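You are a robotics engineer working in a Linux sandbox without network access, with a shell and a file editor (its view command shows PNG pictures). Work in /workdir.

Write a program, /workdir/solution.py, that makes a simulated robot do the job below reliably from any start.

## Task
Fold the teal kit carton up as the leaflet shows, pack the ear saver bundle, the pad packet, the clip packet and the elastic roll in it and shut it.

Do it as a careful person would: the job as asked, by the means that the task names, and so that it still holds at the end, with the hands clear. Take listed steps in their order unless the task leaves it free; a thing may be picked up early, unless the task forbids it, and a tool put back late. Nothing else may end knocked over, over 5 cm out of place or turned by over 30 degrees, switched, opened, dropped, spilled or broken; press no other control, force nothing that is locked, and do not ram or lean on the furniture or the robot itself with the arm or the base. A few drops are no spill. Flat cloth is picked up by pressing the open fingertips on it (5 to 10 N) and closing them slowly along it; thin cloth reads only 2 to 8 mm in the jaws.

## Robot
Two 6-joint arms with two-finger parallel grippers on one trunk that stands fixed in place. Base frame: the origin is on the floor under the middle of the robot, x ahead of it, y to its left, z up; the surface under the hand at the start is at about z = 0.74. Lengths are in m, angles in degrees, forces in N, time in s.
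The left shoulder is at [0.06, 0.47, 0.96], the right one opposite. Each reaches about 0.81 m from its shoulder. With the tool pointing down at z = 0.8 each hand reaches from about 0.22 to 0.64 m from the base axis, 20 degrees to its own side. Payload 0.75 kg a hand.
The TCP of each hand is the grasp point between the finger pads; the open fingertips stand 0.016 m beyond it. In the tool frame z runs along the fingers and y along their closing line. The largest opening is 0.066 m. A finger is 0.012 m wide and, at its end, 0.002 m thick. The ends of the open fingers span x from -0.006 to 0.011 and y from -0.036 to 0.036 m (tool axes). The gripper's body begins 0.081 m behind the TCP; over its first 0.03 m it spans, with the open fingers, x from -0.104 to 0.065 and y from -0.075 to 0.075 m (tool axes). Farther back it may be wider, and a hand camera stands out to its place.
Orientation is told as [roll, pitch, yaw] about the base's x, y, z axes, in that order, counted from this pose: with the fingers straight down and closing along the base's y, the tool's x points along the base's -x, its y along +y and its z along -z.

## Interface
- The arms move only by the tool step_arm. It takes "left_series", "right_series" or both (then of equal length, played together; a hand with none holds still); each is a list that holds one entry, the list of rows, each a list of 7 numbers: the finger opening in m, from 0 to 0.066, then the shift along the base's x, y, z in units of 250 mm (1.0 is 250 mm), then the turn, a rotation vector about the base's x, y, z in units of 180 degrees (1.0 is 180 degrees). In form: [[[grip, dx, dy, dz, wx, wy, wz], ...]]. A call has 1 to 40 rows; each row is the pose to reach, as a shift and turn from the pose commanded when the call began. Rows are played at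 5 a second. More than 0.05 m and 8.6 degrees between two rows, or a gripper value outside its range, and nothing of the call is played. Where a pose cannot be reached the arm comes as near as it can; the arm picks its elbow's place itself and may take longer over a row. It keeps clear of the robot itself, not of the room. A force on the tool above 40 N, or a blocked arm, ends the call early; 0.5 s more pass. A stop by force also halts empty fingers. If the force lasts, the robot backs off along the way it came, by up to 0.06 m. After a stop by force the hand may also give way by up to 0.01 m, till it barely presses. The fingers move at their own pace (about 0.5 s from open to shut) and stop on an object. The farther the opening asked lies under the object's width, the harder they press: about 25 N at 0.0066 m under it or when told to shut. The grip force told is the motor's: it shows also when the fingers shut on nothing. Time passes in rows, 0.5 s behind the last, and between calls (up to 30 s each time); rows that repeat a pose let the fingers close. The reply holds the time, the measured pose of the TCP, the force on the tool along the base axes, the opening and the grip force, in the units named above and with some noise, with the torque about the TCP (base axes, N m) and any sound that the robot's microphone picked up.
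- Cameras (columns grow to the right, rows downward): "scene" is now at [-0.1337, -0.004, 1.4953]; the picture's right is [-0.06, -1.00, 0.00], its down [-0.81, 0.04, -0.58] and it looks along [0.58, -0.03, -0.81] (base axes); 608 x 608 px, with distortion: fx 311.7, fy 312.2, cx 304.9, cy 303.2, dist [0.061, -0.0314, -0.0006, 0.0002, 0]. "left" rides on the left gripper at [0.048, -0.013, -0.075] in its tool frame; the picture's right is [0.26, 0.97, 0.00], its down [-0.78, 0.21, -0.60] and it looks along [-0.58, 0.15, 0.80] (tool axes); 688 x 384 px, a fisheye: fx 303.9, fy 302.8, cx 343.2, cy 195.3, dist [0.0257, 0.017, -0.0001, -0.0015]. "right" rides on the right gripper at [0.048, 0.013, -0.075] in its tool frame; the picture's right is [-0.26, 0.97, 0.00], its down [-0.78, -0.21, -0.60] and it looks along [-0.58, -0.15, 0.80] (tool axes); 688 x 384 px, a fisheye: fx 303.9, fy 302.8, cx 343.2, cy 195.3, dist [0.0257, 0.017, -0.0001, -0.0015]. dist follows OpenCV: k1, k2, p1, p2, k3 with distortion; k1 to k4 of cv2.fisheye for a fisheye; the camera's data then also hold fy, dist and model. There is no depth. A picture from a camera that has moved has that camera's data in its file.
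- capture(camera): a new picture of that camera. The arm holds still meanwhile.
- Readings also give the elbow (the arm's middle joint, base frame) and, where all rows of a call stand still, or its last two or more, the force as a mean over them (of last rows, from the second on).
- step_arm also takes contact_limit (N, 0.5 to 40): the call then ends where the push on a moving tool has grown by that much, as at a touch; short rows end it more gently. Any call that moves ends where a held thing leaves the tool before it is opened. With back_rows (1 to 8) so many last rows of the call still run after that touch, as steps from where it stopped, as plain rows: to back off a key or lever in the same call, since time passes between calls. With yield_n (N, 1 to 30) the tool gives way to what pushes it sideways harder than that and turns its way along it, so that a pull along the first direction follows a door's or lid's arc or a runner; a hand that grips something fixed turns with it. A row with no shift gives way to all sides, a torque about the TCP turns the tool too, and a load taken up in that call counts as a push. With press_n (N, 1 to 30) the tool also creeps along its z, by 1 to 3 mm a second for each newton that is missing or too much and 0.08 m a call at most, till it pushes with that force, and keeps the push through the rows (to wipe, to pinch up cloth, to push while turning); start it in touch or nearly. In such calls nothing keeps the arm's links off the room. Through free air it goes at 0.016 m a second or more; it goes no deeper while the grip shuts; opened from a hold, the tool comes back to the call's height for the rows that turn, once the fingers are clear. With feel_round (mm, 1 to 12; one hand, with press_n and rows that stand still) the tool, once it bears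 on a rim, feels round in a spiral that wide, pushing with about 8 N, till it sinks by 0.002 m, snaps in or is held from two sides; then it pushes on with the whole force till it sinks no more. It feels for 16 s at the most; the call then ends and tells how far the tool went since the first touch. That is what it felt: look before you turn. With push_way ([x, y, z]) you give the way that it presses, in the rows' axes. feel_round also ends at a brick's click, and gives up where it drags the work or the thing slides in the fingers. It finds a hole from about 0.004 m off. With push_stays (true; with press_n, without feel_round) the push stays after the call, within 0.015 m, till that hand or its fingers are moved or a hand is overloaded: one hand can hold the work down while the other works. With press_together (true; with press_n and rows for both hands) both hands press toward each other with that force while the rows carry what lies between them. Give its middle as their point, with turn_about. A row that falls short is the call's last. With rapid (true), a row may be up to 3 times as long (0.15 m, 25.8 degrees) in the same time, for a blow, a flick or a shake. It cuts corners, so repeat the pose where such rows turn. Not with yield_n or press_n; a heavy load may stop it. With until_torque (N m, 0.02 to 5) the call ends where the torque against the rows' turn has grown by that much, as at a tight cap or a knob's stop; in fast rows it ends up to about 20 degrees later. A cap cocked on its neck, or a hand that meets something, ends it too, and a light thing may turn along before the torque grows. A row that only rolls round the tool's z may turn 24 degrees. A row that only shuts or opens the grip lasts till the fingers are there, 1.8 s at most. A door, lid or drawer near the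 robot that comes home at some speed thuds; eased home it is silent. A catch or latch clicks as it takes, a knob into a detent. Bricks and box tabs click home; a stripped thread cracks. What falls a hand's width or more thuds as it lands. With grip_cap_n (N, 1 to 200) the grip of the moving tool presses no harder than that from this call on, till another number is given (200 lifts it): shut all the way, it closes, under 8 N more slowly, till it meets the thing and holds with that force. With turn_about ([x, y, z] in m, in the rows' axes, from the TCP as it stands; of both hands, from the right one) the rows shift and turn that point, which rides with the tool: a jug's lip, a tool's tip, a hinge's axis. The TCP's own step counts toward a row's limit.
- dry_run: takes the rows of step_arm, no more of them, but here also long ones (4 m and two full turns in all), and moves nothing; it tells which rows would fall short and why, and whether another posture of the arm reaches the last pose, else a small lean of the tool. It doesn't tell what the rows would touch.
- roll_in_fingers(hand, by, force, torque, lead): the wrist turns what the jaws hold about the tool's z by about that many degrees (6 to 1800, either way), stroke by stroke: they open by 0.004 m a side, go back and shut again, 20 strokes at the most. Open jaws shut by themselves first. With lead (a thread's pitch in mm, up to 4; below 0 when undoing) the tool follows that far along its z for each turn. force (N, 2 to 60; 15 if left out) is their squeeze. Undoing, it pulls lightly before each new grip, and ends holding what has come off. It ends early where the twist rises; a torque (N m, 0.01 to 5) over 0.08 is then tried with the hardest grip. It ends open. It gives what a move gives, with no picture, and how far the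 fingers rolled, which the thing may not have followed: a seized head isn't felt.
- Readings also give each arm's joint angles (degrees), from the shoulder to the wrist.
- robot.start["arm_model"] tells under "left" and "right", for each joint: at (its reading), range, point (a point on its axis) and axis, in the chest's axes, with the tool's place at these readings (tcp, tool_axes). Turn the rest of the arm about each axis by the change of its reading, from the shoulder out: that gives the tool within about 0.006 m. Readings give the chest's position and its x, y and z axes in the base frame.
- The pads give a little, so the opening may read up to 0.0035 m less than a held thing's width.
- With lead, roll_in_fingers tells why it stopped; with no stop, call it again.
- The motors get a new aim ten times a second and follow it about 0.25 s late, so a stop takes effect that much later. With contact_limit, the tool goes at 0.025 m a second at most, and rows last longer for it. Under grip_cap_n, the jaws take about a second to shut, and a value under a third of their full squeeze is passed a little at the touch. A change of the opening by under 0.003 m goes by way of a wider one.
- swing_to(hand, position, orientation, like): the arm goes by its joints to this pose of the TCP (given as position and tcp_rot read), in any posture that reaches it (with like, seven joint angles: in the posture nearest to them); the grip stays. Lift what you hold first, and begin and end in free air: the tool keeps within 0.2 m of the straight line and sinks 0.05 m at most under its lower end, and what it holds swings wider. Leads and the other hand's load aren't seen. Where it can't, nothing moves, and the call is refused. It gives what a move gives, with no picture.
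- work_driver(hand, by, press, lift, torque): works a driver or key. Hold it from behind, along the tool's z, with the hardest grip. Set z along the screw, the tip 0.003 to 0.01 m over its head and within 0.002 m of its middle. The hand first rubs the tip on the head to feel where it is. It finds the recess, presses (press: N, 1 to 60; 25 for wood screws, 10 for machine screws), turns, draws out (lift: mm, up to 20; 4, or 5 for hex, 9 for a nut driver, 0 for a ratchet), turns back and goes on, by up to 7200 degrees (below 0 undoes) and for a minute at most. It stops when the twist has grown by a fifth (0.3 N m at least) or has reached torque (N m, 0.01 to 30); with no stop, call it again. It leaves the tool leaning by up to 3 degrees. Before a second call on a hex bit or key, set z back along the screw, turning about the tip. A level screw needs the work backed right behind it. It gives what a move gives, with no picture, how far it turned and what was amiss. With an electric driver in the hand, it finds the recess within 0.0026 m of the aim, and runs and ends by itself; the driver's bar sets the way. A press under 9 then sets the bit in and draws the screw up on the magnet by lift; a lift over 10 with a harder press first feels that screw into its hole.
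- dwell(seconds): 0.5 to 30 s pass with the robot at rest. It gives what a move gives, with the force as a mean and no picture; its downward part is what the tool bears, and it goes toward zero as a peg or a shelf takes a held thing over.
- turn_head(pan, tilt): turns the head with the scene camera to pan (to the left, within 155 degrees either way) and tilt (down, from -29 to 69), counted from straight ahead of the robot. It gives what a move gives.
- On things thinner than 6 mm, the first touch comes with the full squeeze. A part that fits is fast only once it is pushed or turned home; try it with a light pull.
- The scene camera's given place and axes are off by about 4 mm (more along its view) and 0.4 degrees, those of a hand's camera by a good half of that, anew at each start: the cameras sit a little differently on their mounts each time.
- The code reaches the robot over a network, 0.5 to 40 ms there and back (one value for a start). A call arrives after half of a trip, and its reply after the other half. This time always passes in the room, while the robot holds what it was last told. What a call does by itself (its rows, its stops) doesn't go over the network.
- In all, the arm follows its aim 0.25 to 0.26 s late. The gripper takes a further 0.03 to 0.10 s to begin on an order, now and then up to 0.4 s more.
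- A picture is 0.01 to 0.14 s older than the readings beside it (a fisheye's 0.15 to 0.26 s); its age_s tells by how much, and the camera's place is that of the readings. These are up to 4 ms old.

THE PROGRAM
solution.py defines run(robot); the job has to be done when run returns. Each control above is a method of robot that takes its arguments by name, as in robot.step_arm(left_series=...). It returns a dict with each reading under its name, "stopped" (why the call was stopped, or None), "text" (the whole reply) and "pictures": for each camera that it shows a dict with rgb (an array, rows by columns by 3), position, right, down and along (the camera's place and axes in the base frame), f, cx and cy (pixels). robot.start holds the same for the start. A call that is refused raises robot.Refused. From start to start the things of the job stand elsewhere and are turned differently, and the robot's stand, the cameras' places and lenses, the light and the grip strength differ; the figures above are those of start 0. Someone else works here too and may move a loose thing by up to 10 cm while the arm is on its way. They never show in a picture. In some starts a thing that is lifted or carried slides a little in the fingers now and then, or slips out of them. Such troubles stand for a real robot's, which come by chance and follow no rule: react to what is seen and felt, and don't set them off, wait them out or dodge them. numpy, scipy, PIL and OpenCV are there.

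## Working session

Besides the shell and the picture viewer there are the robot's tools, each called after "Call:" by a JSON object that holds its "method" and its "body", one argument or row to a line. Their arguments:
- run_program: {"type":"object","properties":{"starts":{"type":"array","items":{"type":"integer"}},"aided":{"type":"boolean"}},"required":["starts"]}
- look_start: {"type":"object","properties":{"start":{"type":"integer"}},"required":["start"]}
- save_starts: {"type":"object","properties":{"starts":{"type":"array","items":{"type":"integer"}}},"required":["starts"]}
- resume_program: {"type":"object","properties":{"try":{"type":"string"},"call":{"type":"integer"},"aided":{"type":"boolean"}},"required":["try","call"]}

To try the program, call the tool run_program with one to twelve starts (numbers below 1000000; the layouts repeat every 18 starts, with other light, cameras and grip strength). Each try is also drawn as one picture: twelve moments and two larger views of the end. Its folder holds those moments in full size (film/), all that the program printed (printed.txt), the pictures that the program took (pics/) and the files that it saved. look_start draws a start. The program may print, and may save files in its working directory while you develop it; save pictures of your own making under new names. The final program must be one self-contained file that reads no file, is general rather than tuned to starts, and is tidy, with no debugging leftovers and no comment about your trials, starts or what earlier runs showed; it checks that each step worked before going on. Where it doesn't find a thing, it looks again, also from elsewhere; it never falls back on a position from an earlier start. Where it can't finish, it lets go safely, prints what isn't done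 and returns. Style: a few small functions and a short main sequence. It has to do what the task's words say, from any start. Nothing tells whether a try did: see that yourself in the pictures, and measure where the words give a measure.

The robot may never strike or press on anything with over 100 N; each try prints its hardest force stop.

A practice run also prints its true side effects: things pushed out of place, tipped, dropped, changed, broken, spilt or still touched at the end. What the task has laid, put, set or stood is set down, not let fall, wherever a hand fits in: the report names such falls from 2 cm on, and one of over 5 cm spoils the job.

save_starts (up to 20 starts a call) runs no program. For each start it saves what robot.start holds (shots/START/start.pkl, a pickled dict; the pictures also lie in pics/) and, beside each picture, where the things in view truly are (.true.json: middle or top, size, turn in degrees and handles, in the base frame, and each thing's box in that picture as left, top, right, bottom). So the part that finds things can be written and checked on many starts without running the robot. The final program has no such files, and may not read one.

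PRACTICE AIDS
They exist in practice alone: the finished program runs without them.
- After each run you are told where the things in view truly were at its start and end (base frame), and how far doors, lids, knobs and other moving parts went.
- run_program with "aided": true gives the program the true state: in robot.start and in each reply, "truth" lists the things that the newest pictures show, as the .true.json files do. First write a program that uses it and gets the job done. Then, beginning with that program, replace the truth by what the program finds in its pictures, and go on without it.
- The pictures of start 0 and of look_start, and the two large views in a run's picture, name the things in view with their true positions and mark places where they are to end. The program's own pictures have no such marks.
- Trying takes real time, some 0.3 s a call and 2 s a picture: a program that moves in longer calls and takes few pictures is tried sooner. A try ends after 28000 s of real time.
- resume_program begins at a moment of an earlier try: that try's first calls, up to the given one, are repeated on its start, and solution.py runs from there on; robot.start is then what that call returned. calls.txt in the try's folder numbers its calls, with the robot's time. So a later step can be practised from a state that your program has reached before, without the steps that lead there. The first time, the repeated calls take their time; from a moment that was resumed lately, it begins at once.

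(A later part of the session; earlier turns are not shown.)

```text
start 403: the program ran to its end; ended at 829 s after 413 calls; force stops 3, the hardest at 40 N; side effects: none; picture: runs/121_start403/film.png
truly, at the start (base frame, m): teal kit carton middle [0.392, -0.112, 0.741], turned 157.0 degrees; ear saver bundle middle [0.268, 0.258, 0.75], turned 41.0 degrees; teal kit carton inside top [0.392, -0.113, 0.743], turned 157.0 degrees; pad packet middle [0.545, 0.148, 0.751], turned -6.0 degrees; clip packet middle [0.456, 0.219, 0.751], turned -101.0 degrees; elastic roll middle [0.308, 0.144, 0.75], turned 180.0 degrees; teal kit carton right side middle [0.279, -0.064, 0.741], turned to 0.0 degrees (shut 90.0, open 0.0); teal kit carton right front ear middle [0.329, 0.054, 0.741], turned to -0.0 degrees (shut 90.0, open 0.0); teal kit carton front wall middle [0.442, 0.006, 0.741], turned to -0.0 degrees (shut 90.0, open 0.0); teal kit carton right back ear middle [0.229, -0.181, 0.741], turned to 0.0 degrees (shut 90.0, open 0.0); wide pad middle [0.245, 0.38, 0.749], turned -85.0 degrees; shield visor middle [0.499, 0.491, 0.82], turned -93.0 degrees; teal kit carton wall top middle [0.454, 0.034, 0.741], turned to -0.0 degrees (shut 90.0, open 0.0); teal kit carton inner wall middle [0.465, 0.061, 0.741], turned to 0.0 degrees (shut 90.0, open 0.0); teal kit carton back wall middle [0.343, -0.23, 0.741], turned to -0.0 degrees (shut 90.0, open 0.0); wide pad middle [0.245, 0.45, 0.749], turned -88.0 degrees
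truly, at the end (base frame, m): teal kit carton middle [0.377, -0.012, 0.741], turned 178.0 degrees; teal kit carton inside top [0.377, -0.014, 0.743], turned 178.0 degrees; wide pad middle [0.245, 0.38, 0.749], turned -85.0 degrees; wide pad middle [0.245, 0.45, 0.749], turned -88.0 degrees; temple pad middle [0.3, 0.515, 0.749], turned -86.0 degrees; chin guard middle [0.391, 0.49, 0.747], turned -88.0 degrees; wide pad middle [0.245, 0.52, 0.749], turned -94.0 degrees; shield visor middle [0.499, 0.491, 0.82], turned -93.0 degrees; temple pad middle [0.3, 0.58, 0.749], turned -93.0 degrees; wide pad middle [0.245, 0.59, 0.749], turned -87.0 degrees; teal kit carton back wall middle [0.373, -0.115, 0.768], turned to 87.8 degrees (shut 90.0, open 0.0); teal kit carton wall top middle [0.381, 0.086, 0.794], turned to 92.1 degrees (shut 90.0, open 0.0); teal kit carton front wall middle [0.381, 0.089, 0.768], turned to 89.5 degrees (shut 90.0, open 0.0); teal kit carton inner wall middle [0.381, 0.082, 0.768], turned to 87.1 degrees (shut 90.0, open 0.0); teal kit carton lid middle [0.377, -0.019, 0.792], turned to 93.8 degrees (shut 90.0, open 0.0); teal kit carton right lid wing middle [0.288, -0.013, 0.771], turned to 99.0 degrees (shut 90.0, open 0.0)
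truly, parts that move: teal kit carton right side turns from 90 (shut) to 0 (open) degrees: 0 at the start, -0.1 to 147.8 on the way, 90.9 at the end; teal kit carton right front ear turns from 90 (shut) to 0 (open) degrees: -0 at the start, -27.8 to 152.8 on the way, 89.6 at the end; teal kit carton front wall turns from 90 (shut) to 0 (open) degrees: -0 at the start, -0.4 to 90.5 on the way, 89.5 at the end; teal kit carton right back ear turns from 90 (shut) to 0 (open) degrees: 0 at the start, -27.8 to 172 on the way, 89.5 at the end; teal kit carton wall top turns from 90 (shut) to 0 (open) degrees: -0 at the start, -0.1 to 93.3 on the way, 92.1 at the end; teal kit carton inner wall turns from 90 (shut) to 0 (open) degrees: 0 at the start, -0.1 to 109.9 on the way, 87.1 at the end; teal kit carton back wall turns from 90 (shut) to 0 (open) degrees: -0 at the start, -3.5 to 90.5 on the way, 87.8 at the end; teal kit carton lid turns from 90 (shut) to 0 (open) degrees: 0 at the start, -1.6 to 93.8 on the way, 93.8 at the end
The carton is folded, packed and shut.

start 404: the program ran to its end; ended at 921 s after 470 calls; force stops 3, the hardest at 40 N; side effects: none; picture: runs/121_start404/film.png
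truly, at the start (base frame, m): teal kit carton middle [0.487, -0.317, 0.741], turned -175.0 degrees; ear saver bundle middle [0.326, 0.026, 0.75], turned 69.0 degrees; teal kit carton inside top [0.487, -0.319, 0.743], turned -175.0 degrees; pad packet middle [0.435, 0.163, 0.751], turned -114.0 degrees; clip packet middle [0.591, 0.047, 0.751], turned 133.0 degrees; elastic roll middle [0.506, 0.036, 0.75], turned 82.0 degrees; teal kit carton right front ear middle [0.354, -0.201, 0.741], turned to -0.0 degrees (shut 90.0, open 0.0); teal kit carton right side middle [0.364, -0.328, 0.741], turned to 0.0 degrees (shut 90.0, open 0.0); teal kit carton front wall middle [0.476, -0.189, 0.741], turned to -0.0 degrees (shut 90.0, open 0.0); teal kit carton wall top middle [0.474, -0.16, 0.741], turned to -0.0 degrees (shut 90.0, open 0.0); teal kit carton inner wall middle [0.471, -0.13, 0.741], turned to 0.0 degrees (shut 90.0, open 0.0); wide pad middle [0.295, 0.23, 0.749], turned -85.0 degrees; teal kit carton right back ear middle [0.375, -0.455, 0.741], turned to 0.0 degrees (shut 90.0, open 0.0); teal kit carton left front ear middle [0.599, -0.18, 0.741], turned to -0.0 degrees (shut 90.0, open 0.0); wide pad middle [0.295, 0.3, 0.749], turned -88.0 degrees; teal kit carton back wall middle [0.498, -0.445, 0.741], turned to -0.0 degrees (shut 90.0, open 0.0)
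truly, at the end (base frame, m): teal kit carton middle [0.372, -0.011, 0.741], turned 179.0 degrees; teal kit carton inside top [0.372, -0.013, 0.743], turned 179.0 degrees; wide pad middle [0.295, 0.37, 0.749], turned -94.0 degrees; wide pad middle [0.295, 0.44, 0.749], turned -87.0 degrees; temple pad middle [0.35, 0.43, 0.749], turned -93.0 degrees; temple pad middle [0.35, 0.365, 0.749], turned -86.0 degrees; wide pad middle [0.295, 0.3, 0.749], turned -88.0 degrees; chin guard middle [0.441, 0.34, 0.747], turned -88.0 degrees; wide pad middle [0.295, 0.23, 0.749], turned -85.0 degrees; shield visor middle [0.549, 0.34, 0.82], turned -93.0 degrees; teal kit carton back wall middle [0.37, -0.114, 0.768], turned to 87.8 degrees (shut 90.0, open 0.0); teal kit carton wall top middle [0.374, 0.087, 0.794], turned to 91.1 degrees (shut 90.0, open 0.0); teal kit carton front wall middle [0.374, 0.09, 0.768], turned to 89.5 degrees (shut 90.0, open 0.0); teal kit carton inner wall middle [0.374, 0.083, 0.768], turned to 88.1 degrees (shut 90.0, open 0.0); teal kit carton lid middle [0.372, -0.019, 0.791], turned to 94.1 degrees (shut 90.0, open 0.0); teal kit carton right lid wing middle [0.284, -0.014, 0.771], turned to 101.3 degrees (shut 90.0, open 0.0)
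truly, parts that move: teal kit carton right front ear turns from 90 (shut) to 0 (open) degrees: -0 at the start, -28 to 149.9 on the way, 89.6 at the end; teal kit carton right side turns from 90 (shut) to 0 (open) degrees: 0 at the start, 0 to 148.3 on the way, 91.1 at the end; teal kit carton front wall turns from 90 (shut) to 0 (open) degrees: -0 at the start, -0 to 90.5 on the way, 89.5 at the end; teal kit carton wall top turns from 90 (shut) to 0 (open) degrees: -0 at the start, -0.1 to 91.4 on the way, 91.1 at the end; teal kit carton inner wall turns from 90 (shut) to 0 (open) degrees: 0 at the start, -0.1 to 110.1 on the way, 88.1 at the end; teal kit carton right back ear turns from 90 (shut) to 0 (open) degrees: 0 at the start, -28.5 to 172 on the way, 89.5 at the end; teal kit carton left front ear turns from 90 (shut) to 0 (open) degrees: -0 at the start, -17.6 to 152.6 on the way, 89.6 at the end; teal kit carton back wall turns from 90 (shut) to 0 (open) degrees: -0 at the start, -2.7 to 90.5 on the way, 87.8 at the end
The carton is folded, packed and shut.

start 405: the program ran to its end; ended at 905 s after 467 calls; force stops 2, the hardest at 40 N; side effects: none; picture: runs/121_start405/film.png
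truly, at the start (base frame, m): teal kit carton middle [0.416, -0.192, 0.741], turned 147.0 degrees; ear saver bundle middle [0.381, 0.146, 0.75], turned -176.0 degrees; teal kit carton inside top [0.415, -0.194, 0.743], turned 147.0 degrees; pad packet middle [0.519, 0.286, 0.751], turned 116.0 degrees; clip packet middle [0.238, 0.269, 0.751], turned -61.0 degrees; elastic roll middle [0.574, 0.088, 0.75], turned -160.0 degrees; teal kit carton right front ear middle [0.383, -0.018, 0.741], turned to -0.0 degrees (shut 90.0, open 0.0); wide pad middle [0.245, 0.38, 0.749], turned -85.0 degrees; teal kit carton right side middle [0.313, -0.125, 0.741], turned to 0.0 degrees (shut 90.0, open 0.0); teal kit carton inner wall middle [0.519, -0.035, 0.741], turned to 0.0 degrees (shut 90.0, open 0.0); teal kit carton wall top middle [0.503, -0.06, 0.741], turned to -0.0 degrees (shut 90.0, open 0.0); shield visor middle [0.499, 0.491, 0.82], turned -93.0 degrees; teal kit carton front wall middle [0.486, -0.085, 0.741], turned to -0.0 degrees (shut 90.0, open 0.0); wide pad middle [0.245, 0.45, 0.749], turned -88.0 degrees; teal kit carton right back ear middle [0.243, -0.232, 0.741], turned to 0.0 degrees (shut 90.0, open 0.0); chin guard middle [0.391, 0.49, 0.747], turned -88.0 degrees
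truly, at the end (base frame, m): teal kit carton middle [0.362, -0.009, 0.741], turned 179.0 degrees; teal kit carton inside top [0.362, -0.011, 0.743], turned 179.0 degrees; wide pad middle [0.245, 0.38, 0.749], turned -85.0 degrees; wide pad middle [0.245, 0.45, 0.749], turned -88.0 degrees; temple pad middle [0.3, 0.515, 0.749], turned -86.0 degrees; wide pad middle [0.245, 0.52, 0.749], turned -94.0 degrees; chin guard middle [0.391, 0.49, 0.747], turned -88.0 degrees; shield visor middle [0.499, 0.491, 0.82], turned -93.0 degrees; temple pad middle [0.3, 0.58, 0.749], turned -93.0 degrees; wide pad middle [0.245, 0.59, 0.749], turned -87.0 degrees; teal kit carton back wall middle [0.361, -0.112, 0.768], turned to 87.7 degrees (shut 90.0, open 0.0); teal kit carton wall top middle [0.363, 0.089, 0.795], turned to 89.8 degrees (shut 90.0, open 0.0); teal kit carton front wall middle [0.363, 0.093, 0.768], turned to 89.5 degrees (shut 90.0, open 0.0); teal kit carton inner wall middle [0.363, 0.086, 0.768], turned to 89.4 degrees (shut 90.0, open 0.0); teal kit carton lid middle [0.362, -0.016, 0.793], turned to 93.4 degrees (shut 90.0, open 0.0); teal kit carton right lid wing middle [0.273, -0.012, 0.772], turned to 98.3 degrees (shut 90.0, open 0.0)
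truly, parts that move: teal kit carton right front ear turns from 90 (shut) to 0 (open) degrees: -0 at the start, -25.3 to 149.3 on the way, 89.6 at the end; teal kit carton right side turns from 90 (shut) to 0 (open) degrees: 0 at the start, 0 to 147 on the way, 90.3 at the end; teal kit carton inner wall turns from 90 (shut) to 0 (open) degrees: 0 at the start, -0.1 to 110.3 on the way, 89.4 at the end; teal kit carton wall top turns from 90 (shut) to 0 (open) degrees: -0 at the start, -0.1 to 96.4 on the way, 89.8 at the end; teal kit carton front wall turns from 90 (shut) to 0 (open) degrees: -0 at the start, -0.5 to 90.5 on the way, 89.5 at the end; teal kit carton right back ear turns from 90 (shut) to 0 (open) degrees: 0 at the start, -25.4 to 172 on the way, 89.5 at the end; teal kit carton lid turns from 90 (shut) to 0 (open) degrees: 0 at the start, -2.5 to 93.4 on the way, 93.4 at the end; teal kit carton left lid wing turns from 90 (shut) to 0 (open) degrees: 0 at the start, -0.2 to 165.6 on the way, 94.9 at the end
The carton is folded, packed and shut.

start 406: the program ran to its end; ended at 869 s after 435 calls; force stops 1, the hardest at 40 N; side effects: none; picture: runs/121_start406/film.png
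truly, at the start (base frame, m): teal kit carton middle [0.315, -0.141, 0.741], turned -176.0 degrees; ear saver bundle middle [0.256, 0.166, 0.75], turned 128.0 degrees; teal kit carton inside top [0.315, -0.142, 0.743], turned -176.0 degrees; pad packet middle [0.483, 0.163, 0.751], turned 15.0 degrees; clip packet middle [0.577, 0.136, 0.751], turned -96.0 degrees; elastic roll middle [0.552, 0.015, 0.75], turned -52.0 degrees; teal kit carton inner wall middle [0.303, 0.047, 0.741], turned to 0.0 degrees (shut 90.0, open 0.0); teal kit carton right side middle [0.192, -0.148, 0.741], turned to 0.0 degrees (shut 90.0, open 0.0); teal kit carton front wall middle [0.307, -0.013, 0.741], turned to -0.0 degrees (shut 90.0, open 0.0); teal kit carton wall top middle [0.305, 0.017, 0.741], turned to -0.0 degrees (shut 90.0, open 0.0); teal kit carton right front ear middle [0.184, -0.021, 0.741], turned to -0.0 degrees (shut 90.0, open 0.0); teal kit carton left front ear middle [0.43, -0.006, 0.741], turned to -0.0 degrees (shut 90.0, open 0.0); wide pad middle [0.245, 0.38, 0.749], turned -85.0 degrees; teal kit carton back wall middle [0.323, -0.269, 0.741], turned to -0.0 degrees (shut 90.0, open 0.0); teal kit carton right back ear middle [0.2, -0.276, 0.741], turned to 0.0 degrees (shut 90.0, open 0.0); teal kit carton left side middle [0.438, -0.133, 0.741], turned to 0.0 degrees (shut 90.0, open 0.0)
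truly, at the end (base frame, m): teal kit carton middle [0.372, -0.017, 0.741], turned 180.0 degrees; teal kit carton inside top [0.372, -0.019, 0.743], turned 180.0 degrees; wide pad middle [0.245, 0.38, 0.749], turned -85.0 degrees; wide pad middle [0.245, 0.45, 0.749], turned -88.0 degrees; temple pad middle [0.3, 0.515, 0.749], turned -86.0 degrees; chin guard middle [0.391, 0.49, 0.747], turned -88.0 degrees; wide pad middle [0.245, 0.52, 0.749], turned -94.0 degrees; shield visor middle [0.499, 0.491, 0.82], turned -93.0 degrees; temple pad middle [0.3, 0.58, 0.749], turned -93.0 degrees; wide pad middle [0.245, 0.59, 0.749], turned -87.0 degrees; teal kit carton back wall middle [0.372, -0.12, 0.768], turned to 87.7 degrees (shut 90.0, open 0.0); teal kit carton wall top middle [0.373, 0.082, 0.795], turned to 89.5 degrees (shut 90.0, open 0.0); teal kit carton front wall middle [0.373, 0.085, 0.768], turned to 89.5 degrees (shut 90.0, open 0.0); teal kit carton inner wall middle [0.373, 0.078, 0.768], turned to 89.7 degrees (shut 90.0, open 0.0); teal kit carton lid flap middle [0.373, 0.073, 0.769], turned to 86.6 degrees (shut 90.0, open 0.0); teal kit carton lid middle [0.372, -0.024, 0.793], turned to 93.2 degrees (shut 90.0, open 0.0)
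truly, parts that move: teal kit carton inner wall turns from 90 (shut) to 0 (open) degrees: 0 at the start, -0.1 to 109 on the way, 89.7 at the end; teal kit carton right side turns from 90 (shut) to 0 (open) degrees: 0 at the start, -0.1 to 150.1 on the way, 91.2 at the end; teal kit carton front wall turns from 90 (shut) to 0 (open) degrees: -0 at the start, -0.3 to 90.5 on the way, 89.5 at the end; teal kit carton wall top turns from 90 (shut) to 0 (open) degrees: -0 at the start, -0.1 to 93.9 on the way, 89.5 at the end; teal kit carton right front ear turns from 90 (shut) to 0 (open) degrees: -0 at the start, -35.1 to 151.3 on the way, 89.6 at the end; teal kit carton left front ear turns from 90 (shut) to 0 (open) degrees: -0 at the start, -8.7 to 152.2 on the way, 89.6 at the end; teal kit carton back wall turns from 90 (shut) to 0 (open) degrees: -0 at the start, -3.4 to 90.5 on the way, 87.7 at the end; teal kit carton right back ear turns from 90 (shut) to 0 (open) degrees: 0 at the start, -35.5 to 172 on the way, 89.5 at the end
The carton is folded, packed and shut.

start 407: the program ran to its end; ended at 915 s after 454 calls; force stops 0; side effects: none; picture: runs/121_start407/film.png
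truly, at the start (base frame, m): teal kit carton middle [0.391, -0.295, 0.741], turned -172.0 degrees; ear saver bundle middle [0.412, 0.113, 0.75], turned 125.0 degrees; teal kit carton inside top [0.391, -0.297, 0.743], turned -172.0 degrees; pad packet middle [0.528, 0.105, 0.751], turned -135.0 degrees; clip packet middle [0.264, 0.209, 0.751], turned -22.0 degrees; elastic roll middle [0.288, 0.068, 0.75], turned -68.0 degrees; teal kit carton front wall middle [0.373, -0.168, 0.741], turned to -0.0 degrees (shut 90.0, open 0.0); teal kit carton left side middle [0.513, -0.279, 0.741], turned to 0.0 degrees (shut 90.0, open 0.0); teal kit carton right side middle [0.269, -0.312, 0.741], turned to 0.0 degrees (shut 90.0, open 0.0); teal kit carton wall top middle [0.369, -0.139, 0.741], turned to -0.0 degrees (shut 90.0, open 0.0); teal kit carton back wall middle [0.408, -0.423, 0.741], turned to -0.0 degrees (shut 90.0, open 0.0); teal kit carton left front ear middle [0.495, -0.153, 0.741], turned to -0.0 degrees (shut 90.0, open 0.0); teal kit carton right front ear middle [0.252, -0.186, 0.741], turned to -0.0 degrees (shut 90.0, open 0.0); teal kit carton inner wall middle [0.365, -0.11, 0.741], turned to 0.0 degrees (shut 90.0, open 0.0); leaflet middle [0.66, -0.273, 0.873], turned -92.0 degrees; wide pad middle [0.245, 0.28, 0.749], turned -85.0 degrees
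truly, at the end (base frame, m): teal kit carton middle [0.377, -0.01, 0.741], turned -180.0 degrees; teal kit carton inside top [0.377, -0.012, 0.743], turned -180.0 degrees; temple pad middle [0.3, 0.415, 0.749], turned -86.0 degrees; wide pad middle [0.245, 0.42, 0.749], turned -94.0 degrees; wide pad middle [0.245, 0.35, 0.749], turned -88.0 degrees; temple pad middle [0.3, 0.48, 0.749], turned -93.0 degrees; chin guard middle [0.391, 0.39, 0.747], turned -88.0 degrees; wide pad middle [0.245, 0.49, 0.749], turned -87.0 degrees; wide pad middle [0.245, 0.28, 0.749], turned -85.0 degrees; shield visor middle [0.499, 0.39, 0.82], turned -93.0 degrees; teal kit carton back wall middle [0.378, -0.113, 0.768], turned to 87.8 degrees (shut 90.0, open 0.0); teal kit carton wall top middle [0.376, 0.088, 0.794], turned to 91.1 degrees (shut 90.0, open 0.0); teal kit carton front wall middle [0.376, 0.092, 0.768], turned to 89.5 degrees (shut 90.0, open 0.0); teal kit carton inner wall middle [0.376, 0.085, 0.768], turned to 88.2 degrees (shut 90.0, open 0.0); leaflet middle [0.684, -0.272, 0.873], turned -92.0 degrees; teal kit carton lid middle [0.377, -0.017, 0.791], turned to 94.1 degrees (shut 90.0, open 0.0)
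truly, parts that move: teal kit carton front wall turns from 90 (shut) to 0 (open) degrees: -0 at the start, -0.2 to 90.5 on the way, 89.5 at the end; teal kit carton left side turns from 90 (shut) to 0 (open) degrees: 0 at the start, -0.1 to 144.2 on the way, 90.8 at the end; teal kit carton right side turns from 90 (shut) to 0 (open) degrees: 0 at the start, -0.1 to 148.3 on the way, 90.5 at the end; teal kit carton wall top turns from 90 (shut) to 0 (open) degrees: -0 at the start, -0.1 to 91.4 on the way, 91.1 at the end; teal kit carton back wall turns from 90 (shut) to 0 (open) degrees: -0 at the start, -3.5 to 90.5 on the way, 87.8 at the end; teal kit carton left front ear turns from 90 (shut) to 0 (open) degrees: -0 at the start, -17.7 to 152.8 on the way, 89.6 at the end; teal kit carton right front ear turns from 90 (shut) to 0 (open) degrees: -0 at the start, -28.1 to 153.1 on the way, 89.6 at the end; teal kit carton inner wall turns from 90 (shut) to 0 (open) degrees: 0 at the start, -0.1 to 109.5 on the way, 88.2 at the end
The carton is folded, packed and shut.

start 408: the program ran to its end; ended at 927 s after 473 calls; force stops 4, the hardest at 40 N; side effects: none; picture: runs/121_start408/film.png
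truly, at the start (base frame, m): teal kit carton middle [0.493, -0.318, 0.741], turned 175.0 degrees; ear saver bundle middle [0.324, 0.075, 0.75], turned -142.0 degrees; teal kit carton inside top [0.493, -0.32, 0.743], turned 175.0 degrees; pad packet middle [0.482, 0.094, 0.751], turned -176.0 degrees; clip packet middle [0.574, -0.042, 0.751], turned -116.0 degrees; elastic roll middle [0.472, -0.047, 0.75], turned -58.0 degrees; teal kit carton right side middle [0.371, -0.307, 0.741], turned to 0.0 degrees (shut 90.0, open 0.0); teal kit carton right back ear middle [0.359, -0.434, 0.741], turned to 0.0 degrees (shut 90.0, open 0.0); teal kit carton back wall middle [0.481, -0.446, 0.741], turned to -0.0 degrees (shut 90.0, open 0.0); teal kit carton right front ear middle [0.383, -0.18, 0.741], turned to -0.0 degrees (shut 90.0, open 0.0); wide pad middle [0.295, 0.23, 0.749], turned -85.0 degrees; teal kit carton front wall middle [0.505, -0.191, 0.741], turned to -0.0 degrees (shut 90.0, open 0.0); teal kit carton right lid wing middle [0.357, -0.562, 0.741], turned to 0.0 degrees (shut 90.0, open 0.0); teal kit carton wall top middle [0.508, -0.161, 0.741], turned to -0.0 degrees (shut 90.0, open 0.0); teal kit carton left side middle [0.616, -0.33, 0.741], turned to 0.0 degrees (shut 90.0, open 0.0); teal kit carton lid middle [0.47, -0.568, 0.741], turned to 0.0 degrees (shut 90.0, open 0.0)
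truly, at the end (base frame, m): teal kit carton middle [0.369, -0.029, 0.741], turned 180.0 degrees; teal kit carton inside top [0.369, -0.03, 0.743], turned 180.0 degrees; wide pad middle [0.295, 0.37, 0.749], turned -94.0 degrees; wide pad middle [0.295, 0.44, 0.749], turned -87.0 degrees; temple pad middle [0.35, 0.43, 0.749], turned -93.0 degrees; temple pad middle [0.35, 0.365, 0.749], turned -86.0 degrees; wide pad middle [0.295, 0.3, 0.749], turned -88.0 degrees; chin guard middle [0.441, 0.34, 0.747], turned -88.0 degrees; wide pad middle [0.295, 0.23, 0.749], turned -85.0 degrees; shield visor middle [0.549, 0.341, 0.82], turned -93.0 degrees; teal kit carton back wall middle [0.369, -0.131, 0.768], turned to 87.7 degrees (shut 90.0, open 0.0); teal kit carton wall top middle [0.37, 0.07, 0.794], turned to 90.6 degrees (shut 90.0, open 0.0); teal kit carton front wall middle [0.37, 0.073, 0.768], turned to 89.5 degrees (shut 90.0, open 0.0); teal kit carton inner wall middle [0.37, 0.066, 0.768], turned to 88.6 degrees (shut 90.0, open 0.0); teal kit carton lid flap middle [0.37, 0.062, 0.769], turned to 86.7 degrees (shut 90.0, open 0.0); teal kit carton lid middle [0.369, -0.036, 0.793], turned to 93.1 degrees (shut 90.0, open 0.0)
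truly, parts that move: teal kit carton right side turns from 90 (shut) to 0 (open) degrees: 0 at the start, -0.1 to 145.5 on the way, 91 at the end; teal kit carton right back ear turns from 90 (shut) to 0 (open) degrees: 0 at the start, -21.7 to 172 on the way, 89.5 at the end; teal kit carton back wall turns from 90 (shut) to 0 (open) degrees: -0 at the start, -3.2 to 90.5 on the way, 87.7 at the end; teal kit carton right front ear turns from 90 (shut) to 0 (open) degrees: -0 at the start, -21.4 to 151.7 on the way, 89.6 at the end; teal kit carton front wall turns from 90 (shut) to 0 (open) degrees: -0 at the start, -0 to 90.5 on the way, 89.5 at the end; teal kit carton right lid wing turns from 90 (shut) to 0 (open) degrees: 0 at the start, 0 to 172 on the way, 99.2 at the end; teal kit carton wall top turns from 90 (shut) to 0 (open) degrees: -0 at the start, -0.2 to 90.9 on the way, 90.6 at the end; teal kit carton left side turns from 90 (shut) to 0 (open) degrees: 0 at the start, -0.1 to 144.4 on the way, 89.4 at the end
The carton is folded, packed and shut.

start 409: the program ran to its end; ended at 1012 s after 512 calls; force stops 2, the hardest at 40 N; side effects: none; picture: runs/121_start409/film.png
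truly, at the start (base frame, m): teal kit carton middle [0.419, -0.347, 0.741], turned 159.0 degrees; ear saver bundle middle [0.415, 0.153, 0.75], turned -166.0 degrees; teal kit carton inside top [0.419, -0.349, 0.743], turned 159.0 degrees; pad packet middle [0.492, -0.039, 0.751], turned 26.0 degrees; clip packet middle [0.616, -0.043, 0.751], turned -139.0 degrees; elastic roll middle [0.37, -0.008, 0.75], turned -162.0 degrees; teal kit carton right side middle [0.304, -0.303, 0.741], turned to 0.0 degrees (shut 90.0, open 0.0); wide pad middle [0.295, 0.23, 0.749], turned -85.0 degrees; teal kit carton right front ear middle [0.349, -0.184, 0.741], turned to -0.0 degrees (shut 90.0, open 0.0); teal kit carton front wall middle [0.465, -0.227, 0.741], turned to -0.0 degrees (shut 90.0, open 0.0); teal kit carton right back ear middle [0.259, -0.423, 0.741], turned to 0.0 degrees (shut 90.0, open 0.0); teal kit carton back wall middle [0.374, -0.467, 0.741], turned to -0.0 degrees (shut 90.0, open 0.0); teal kit carton wall top middle [0.475, -0.199, 0.741], turned to -0.0 degrees (shut 90.0, open 0.0); teal kit carton inner wall middle [0.486, -0.172, 0.741], turned to 0.0 degrees (shut 90.0, open 0.0); teal kit carton left side middle [0.534, -0.391, 0.741], turned to 0.0 degrees (shut 90.0, open 0.0); wide pad middle [0.295, 0.3, 0.749], turned -88.0 degrees
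truly, at the end (base frame, m): teal kit carton middle [0.369, -0.015, 0.741], turned -180.0 degrees; teal kit carton inside top [0.369, -0.016, 0.743], turned -180.0 degrees; wide pad middle [0.295, 0.37, 0.749], turned -94.0 degrees; wide pad middle [0.295, 0.44, 0.749], turned -87.0 degrees; temple pad middle [0.35, 0.43, 0.749], turned -93.0 degrees; temple pad middle [0.35, 0.365, 0.749], turned -86.0 degrees; wide pad middle [0.295, 0.3, 0.749], turned -88.0 degrees; chin guard middle [0.441, 0.34, 0.747], turned -88.0 degrees; wide pad middle [0.295, 0.23, 0.749], turned -85.0 degrees; shield visor middle [0.549, 0.34, 0.82], turned -93.0 degrees; teal kit carton back wall middle [0.37, -0.117, 0.768], turned to 87.8 degrees (shut 90.0, open 0.0); teal kit carton wall top middle [0.368, 0.084, 0.794], turned to 93.6 degrees (shut 90.0, open 0.0); teal kit carton front wall middle [0.368, 0.087, 0.768], turned to 89.5 degrees (shut 90.0, open 0.0); teal kit carton inner wall middle [0.368, 0.08, 0.768], turned to 85.6 degrees (shut 90.0, open 0.0); teal kit carton lid middle [0.369, -0.022, 0.792], turned to 93.8 degrees (shut 90.0, open 0.0); teal kit carton right lid wing middle [0.279, -0.019, 0.771], turned to 96.2 degrees (shut 90.0, open 0.0)
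truly, parts that move: teal kit carton right side turns from 90 (shut) to 0 (open) degrees: 0 at the start, -0.1 to 148.8 on the way, 91 at the end; teal kit carton right front ear turns from 90 (shut) to 0 (open) degrees: -0 at the start, -30.3 to 150.4 on the way, 89.6 at the end; teal kit carton front wall turns from 90 (shut) to 0 (open) degrees: -0 at the start, -0 to 90.5 on the way, 89.5 at the end; teal kit carton right back ear turns from 90 (shut) to 0 (open) degrees: 0 at the start, -30.8 to 172 on the way, 89.7 at the end; teal kit carton back wall turns from 90 (shut) to 0 (open) degrees: -0 at the start, -1.5 to 90.5 on the way, 87.8 at the end; teal kit carton wall top turns from 90 (shut) to 0 (open) degrees: -0 at the start, -0.1 to 96.4 on the way, 93.6 at the end; teal kit carton inner wall turns from 90 (shut) to 0 (open) degrees: 0 at the start, -0.1 to 110.1 on the way, 85.6 at the end; teal kit carton left side turns from 90 (shut) to 0 (open) degrees: 0 at the start, -0.1 to 144.1 on the way, 90.6 at the end
The carton is folded, packed and shut.

start 410: the program ran to its end; ended at 951 s after 490 calls; force stops 0; side effects: none; picture: runs/121_start410/film.png
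truly, at the start (base frame, m): teal kit carton middle [0.41, -0.268, 0.741], turned -149.0 degrees; ear saver bundle middle [0.314, 0.107, 0.75], turned -76.0 degrees; teal kit carton inside top [0.411, -0.27, 0.743], turned -149.0 degrees; pad packet middle [0.519, -0.006, 0.751], turned -108.0 degrees; clip packet middle [0.425, 0.132, 0.751], turned -82.0 degrees; elastic roll middle [0.399, 0.039, 0.75], turned 87.0 degrees; wide pad middle [0.295, 0.23, 0.749], turned -85.0 degrees; teal kit carton back wall middle [0.476, -0.378, 0.741], turned to -0.0 degrees (shut 90.0, open 0.0); teal kit carton right side middle [0.304, -0.332, 0.741], turned to 0.0 degrees (shut 90.0, open 0.0); teal kit carton left side middle [0.515, -0.204, 0.741], turned to 0.0 degrees (shut 90.0, open 0.0); teal kit carton front wall middle [0.343, -0.158, 0.741], turned to -0.0 degrees (shut 90.0, open 0.0); teal kit carton right back ear middle [0.371, -0.441, 0.741], turned to 0.0 degrees (shut 90.0, open 0.0); wide pad middle [0.295, 0.3, 0.749], turned -88.0 degrees; teal kit carton left back ear middle [0.581, -0.314, 0.741], turned to 0.0 degrees (shut 90.0, open 0.0); teal kit carton left front ear middle [0.449, -0.095, 0.741], turned to -0.0 degrees (shut 90.0, open 0.0); shield visor middle [0.549, 0.34, 0.82], turned -93.0 degrees
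truly, at the end (base frame, m): teal kit carton middle [0.376, -0.019, 0.741], turned -180.0 degrees; teal kit carton inside top [0.376, -0.021, 0.743], turned -180.0 degrees; wide pad middle [0.295, 0.37, 0.749], turned -94.0 degrees; wide pad middle [0.295, 0.44, 0.749], turned -87.0 degrees; temple pad middle [0.35, 0.43, 0.749], turned -93.0 degrees; temple pad middle [0.35, 0.365, 0.749], turned -86.0 degrees; wide pad middle [0.295, 0.3, 0.749], turned -88.0 degrees; chin guard middle [0.441, 0.34, 0.747], turned -88.0 degrees; wide pad middle [0.295, 0.23, 0.749], turned -85.0 degrees; shield visor middle [0.549, 0.34, 0.82], turned -93.0 degrees; teal kit carton back wall middle [0.376, -0.122, 0.768], turned to 87.7 degrees (shut 90.0, open 0.0); teal kit carton wall top middle [0.376, 0.079, 0.794], turned to 92.1 degrees (shut 90.0, open 0.0); teal kit carton front wall middle [0.376, 0.083, 0.768], turned to 89.5 degrees (shut 90.0, open 0.0); teal kit carton inner wall middle [0.376, 0.076, 0.768], turned to 87.1 degrees (shut 90.0, open 0.0); teal kit carton lid flap middle [0.376, 0.071, 0.769], turned to 86.5 degrees (shut 90.0, open 0.0); teal kit carton lid middle [0.376, -0.026, 0.793], turned to 93.3 degrees (shut 90.0, open 0.0)
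truly, parts that move: teal kit carton back wall turns from 90 (shut) to 0 (open) degrees: -0 at the start, -3.5 to 90.5 on the way, 87.7 at the end; teal kit carton right side turns from 90 (shut) to 0 (open) degrees: 0 at the start, -0.1 to 149.1 on the way, 90.5 at the end; teal kit carton left side turns from 90 (shut) to 0 (open) degrees: 0 at the start, -0.1 to 143.3 on the way, 91.1 at the end; teal kit carton front wall turns from 90 (shut) to 0 (open) degrees: -0 at the start, -0 to 90.5 on the way, 89.5 at the end; teal kit carton right back ear turns from 90 (shut) to 0 (open) degrees: 0 at the start, -32.2 to 172 on the way, 89.5 at the end; teal kit carton left back ear turns from 90 (shut) to 0 (open) degrees: 0 at the start, -16 to 172 on the way, 89.5 at the end; teal kit carton left front ear turns from 90 (shut) to 0 (open) degrees: -0 at the start, -15.4 to 154.2 on the way, 89.6 at the end; teal kit carton inner wall turns from 90 (shut) to 0 (open) degrees: 0 at the start, 0 to 109.6 on the way, 87.1 at the end
The carton is folded, packed and shut.

start 411: the program ran to its end; ended at 900 s after 459 calls; force stops 0; side effects: none; picture: runs/121_start411/film.png
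truly, at the start (base frame, m): teal kit carton middle [0.357, -0.235, 0.741], turned -154.0 degrees; ear saver bundle middle [0.251, 0.267, 0.75], turned 177.0 degrees; teal kit carton inside top [0.358, -0.237, 0.743], turned -154.0 degrees; pad packet middle [0.485, 0.066, 0.751], turned -44.0 degrees; clip packet middle [0.224, 0.069, 0.751], turned -82.0 degrees; elastic roll middle [0.505, -0.046, 0.75], turned 139.0 degrees; teal kit carton left back ear middle [0.524, -0.295, 0.741], turned to 0.0 degrees (shut 90.0, open 0.0); teal kit carton back wall middle [0.414, -0.35, 0.741], turned to -0.0 degrees (shut 90.0, open 0.0); teal kit carton left side middle [0.468, -0.18, 0.741], turned to 0.0 degrees (shut 90.0, open 0.0); teal kit carton left lid wing middle [0.572, -0.413, 0.741], turned to 0.0 degrees (shut 90.0, open 0.0); leaflet middle [0.692, -0.163, 0.873], turned -98.0 degrees; teal kit carton lid middle [0.469, -0.46, 0.741], turned to 0.0 degrees (shut 90.0, open 0.0); teal kit carton right back ear middle [0.304, -0.404, 0.741], turned to 0.0 degrees (shut 90.0, open 0.0); teal kit carton right side middle [0.247, -0.29, 0.741], turned to 0.0 degrees (shut 90.0, open 0.0); teal kit carton left front ear middle [0.411, -0.066, 0.741], turned to -0.0 degrees (shut 90.0, open 0.0); teal kit carton front wall middle [0.3, -0.12, 0.741], turned to -0.0 degrees (shut 90.0, open 0.0)
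truly, at the end (base frame, m): teal kit carton middle [0.377, -0.029, 0.741], turned 179.0 degrees; teal kit carton inside top [0.377, -0.031, 0.743], turned 179.0 degrees; shield visor middle [0.449, 0.44, 0.82], turned -93.0 degrees; chin guard middle [0.341, 0.44, 0.747], turned -88.0 degrees; temple pad middle [0.25, 0.465, 0.749], turned -86.0 degrees; temple pad middle [0.25, 0.53, 0.749], turned -93.0 degrees; teal kit carton back wall middle [0.375, -0.132, 0.768], turned to 87.8 degrees (shut 90.0, open 0.0); teal kit carton wall top middle [0.38, 0.069, 0.794], turned to 91.2 degrees (shut 90.0, open 0.0); teal kit carton front wall middle [0.38, 0.073, 0.768], turned to 89.5 degrees (shut 90.0, open 0.0); teal kit carton inner wall middle [0.38, 0.065, 0.768], turned to 88.1 degrees (shut 90.0, open 0.0); teal kit carton lid middle [0.377, -0.036, 0.792], turned to 93.6 degrees (shut 90.0, open 0.0); teal kit carton right lid wing middle [0.288, -0.031, 0.771], turned to 98.9 degrees (shut 90.0, open 0.0); teal kit carton right side middle [0.281, -0.027, 0.768], turned to 91.1 degrees (shut 90.0, open 0.0)
truly, parts that move: teal kit carton left back ear turns from 90 (shut) to 0 (open) degrees: 0 at the start, -13.4 to 172 on the way, 89.5 at the end; teal kit carton back wall turns from 90 (shut) to 0 (open) degrees: -0 at the start, -4.4 to 90.5 on the way, 87.8 at the end; teal kit carton left side turns from 90 (shut) to 0 (open) degrees: 0 at the start, -0.1 to 142.4 on the way, 90.8 at the end; teal kit carton left lid wing turns from 90 (shut) to 0 (open) degrees: 0 at the start, 0 to 172 on the way, 98.6 at the end; teal kit carton lid turns from 90 (shut) to 0 (open) degrees: 0 at the start, -1.6 to 93.6 on the way, 93.6 at the end; teal kit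 carton right back ear turns from 90 (shut) to 0 (open) degrees: 0 at the start, -28.2 to 172 on the way, 89.5 at the end; teal kit carton right side turns from 90 (shut) to 0 (open) degrees: 0 at the start, 0 to 147.9 on the way, 91.1 at the end; teal kit carton left front ear turns from 90 (shut) to 0 (open) degrees: -0 at the start, -13.1 to 151.7 on the way, 89.5 at the end
The carton is folded, packed and shut.
```

```bash
cd /workdir && cp solution.py old/solution_121.py && ls runs/121_start400 runs/121_start400/film; ls runs/121_start400/pics | grep png | tr '\n' ' '; tail -50 runs/121_start400/calls.txt | tr '\n' ';'
```

```text
runs/121_start400:
calls.txt
film
film.png
pics
printed.txt
solution.py

runs/121_start400/film:
00_0s.png
01_57s.png
02_124s.png
03_236s.png
04_354s.png
05_465s.png
06_569s.png
07_709s.png
08_766s.png
09_811s.png
10_837s.png
11_896s.png
000_left.png 000_right.png 000_scene.png 006_scene.png 008_left.png 011_left.png 013_left.png 016_left.png 018_left.png 021_left.png 025_right.png 027_right.png 030_right.png 032_right.png 035_right.png 037_right.png 040_scene.png 041_scene.png 042_scene.png 043_scene.png 044_scene.png 045_scene.png 050_left.png 062_left.png 068_left.png 079_left.png 083_left.png 094_left.png 098_scene.png 099_right.png 106_scene.png 107_right.png 109_scene.png 110_right.png 115_scene.png 116_right.png 123_scene.png 124_right.png 126_scene.png 127_right.png 130_scene.png 131_right.png 143_scene.png 144_right.png 158_scene.png 159_right.png 188_scene.png 189_right.png 191_scene.png 192_right.png 215_scene.png 216_right.png 224_scene.png 225_right.png 229_scene.png 230_right.png 234_scene.png 235_right.png 239_scene.png 240_right.png 245_scene.png 246_left.png 250_scene.png 251_left.png 255_scene.png 256_left.png 267_scene.png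 268_right.png 274_scene.png 275_right.png 284_scene.png 285_right.png 294_scene.png 295_right.png 299_scene.png 300_left.png 305_scene.png 306_right.png 328_scene.png 329_left.png 351_scene.png 352_right.png 370_scene.png 371_right.png 377_scene.png 378_right.png 384_left.png 387_left.png 389_scene.png 390_left.png 396_left.png 397_scene.png 398_left.png 403_left.png 408_scene.png 409_left.png 415_left.png 416_scene.png 417_left.png 421_left.png 425_scene.png 426_left.png 432_left.png 433_scene.png 434_left.png 438_left.png 442_scene.png 443_left.png 449_left.png 450_scene.png 451_left.png 455_left.png 459_scene.png 460_left.png 466_left.png 467_scene.png 468_left.png 470_scene.png 471_left.png 477_scene.png 478_left.png 491_scene.png 492_left.png 498_scene.png 499_left.png 413 811.0 s capture;414 811.2 s dry_run;415 812.0 s dry_run;416 815.6 s step_arm;417 815.6 s capture;418 818.6 s step_arm;419 821.1 s step_arm;420 825.6 s step_arm;421 825.6 s capture;422 825.6 s capture;423 827.6 s step_arm;424 829.9 s step_arm;425 831.2 s step_arm;426 832.9 s step_arm;427 834.9 s step_arm;428 834.9 s capture;429 834.9 s capture;430 835.0 s capture;431 836.9 s step_arm;432 836.9 s capture;433 837.0 s capture;434 842.3 s step_arm;435 845.0 s step_arm;436 848.4 s step_arm;437 852.9 s step_arm;438 855.0 s step_arm;439 855.0 s capture;440 855.1 s capture;441 860.2 s step_arm;442 861.5 s step_arm;443 862.8 s step_arm;444 863.9 s step_arm;445 865.2 s step_arm;446 866.4 s step_arm;447 867.7 s step_arm;448 868.8 s step_arm;449 870.1 s step_arm;450 871.4 s step_arm;451 874.0 s step_arm;452 875.7 s step_arm;453 875.7 s capture;454 875.7 s capture;455 878.1 s step_arm;456 884.8 s step_arm;457 886.7 s step_arm;458 888.8 s step_arm;459 891.5 s step_arm;460 891.6 s capture;461 891.6 s capture;462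 896.1 s step_arm;
```

View /workdir/runs/121_start409/film.png

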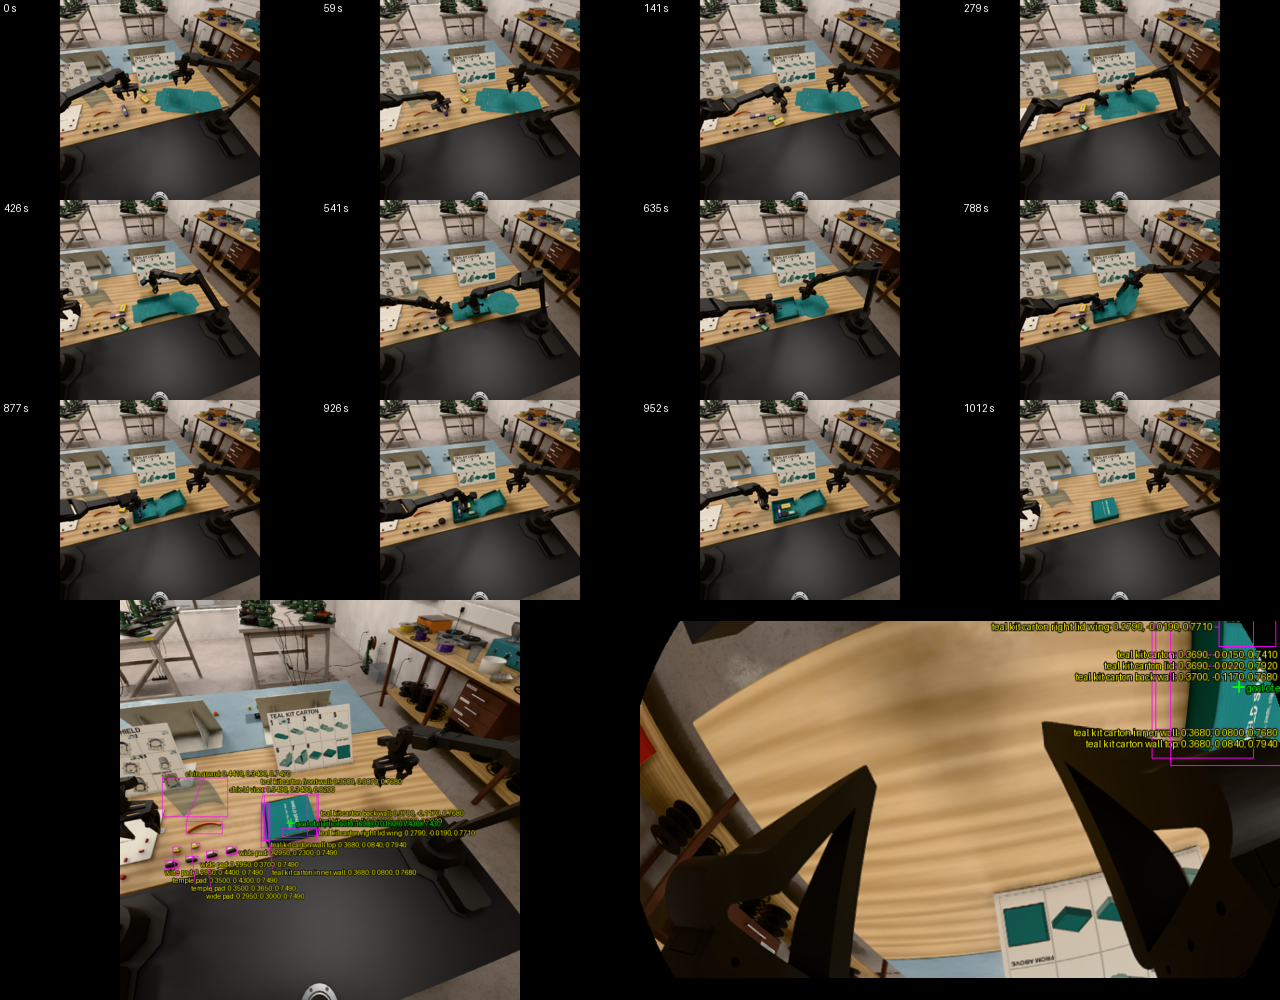

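```bash
cd /workdir && cat > ends.py <<'E'
import sys,glob,cv2,numpy as np
T=[]
for d in sorted(glob.glob('runs/%s_*'%sys.argv[1])):
    S=sorted(glob.glob(d+'/pics/*_scene.png')); 
    def crop(f): return cv2.resize(cv2.imread(f)[250:380,235:385],(225,195),interpolation=cv2.INTER_CUBIC)
    L=sorted(glob.glob(d+'/pics/*_left.png'))
    im=np.hstack([crop(S[-4]),crop(S[-1]),cv2.resize(cv2.imread(L[-1]),(349,195))]); cv2.putText(im,d[-3:],(3,18),0,.6,(0,0,255),2); T.append(im)
T+=[T[0]*0]*(len(T)%2)
cv2.imwrite('pics/a.png',np.vstack([np.hstack(T[i:i+2]) for i in range(0,len(T),2)]))
E
python3 ends.py 121
```

```text
(no output)
```

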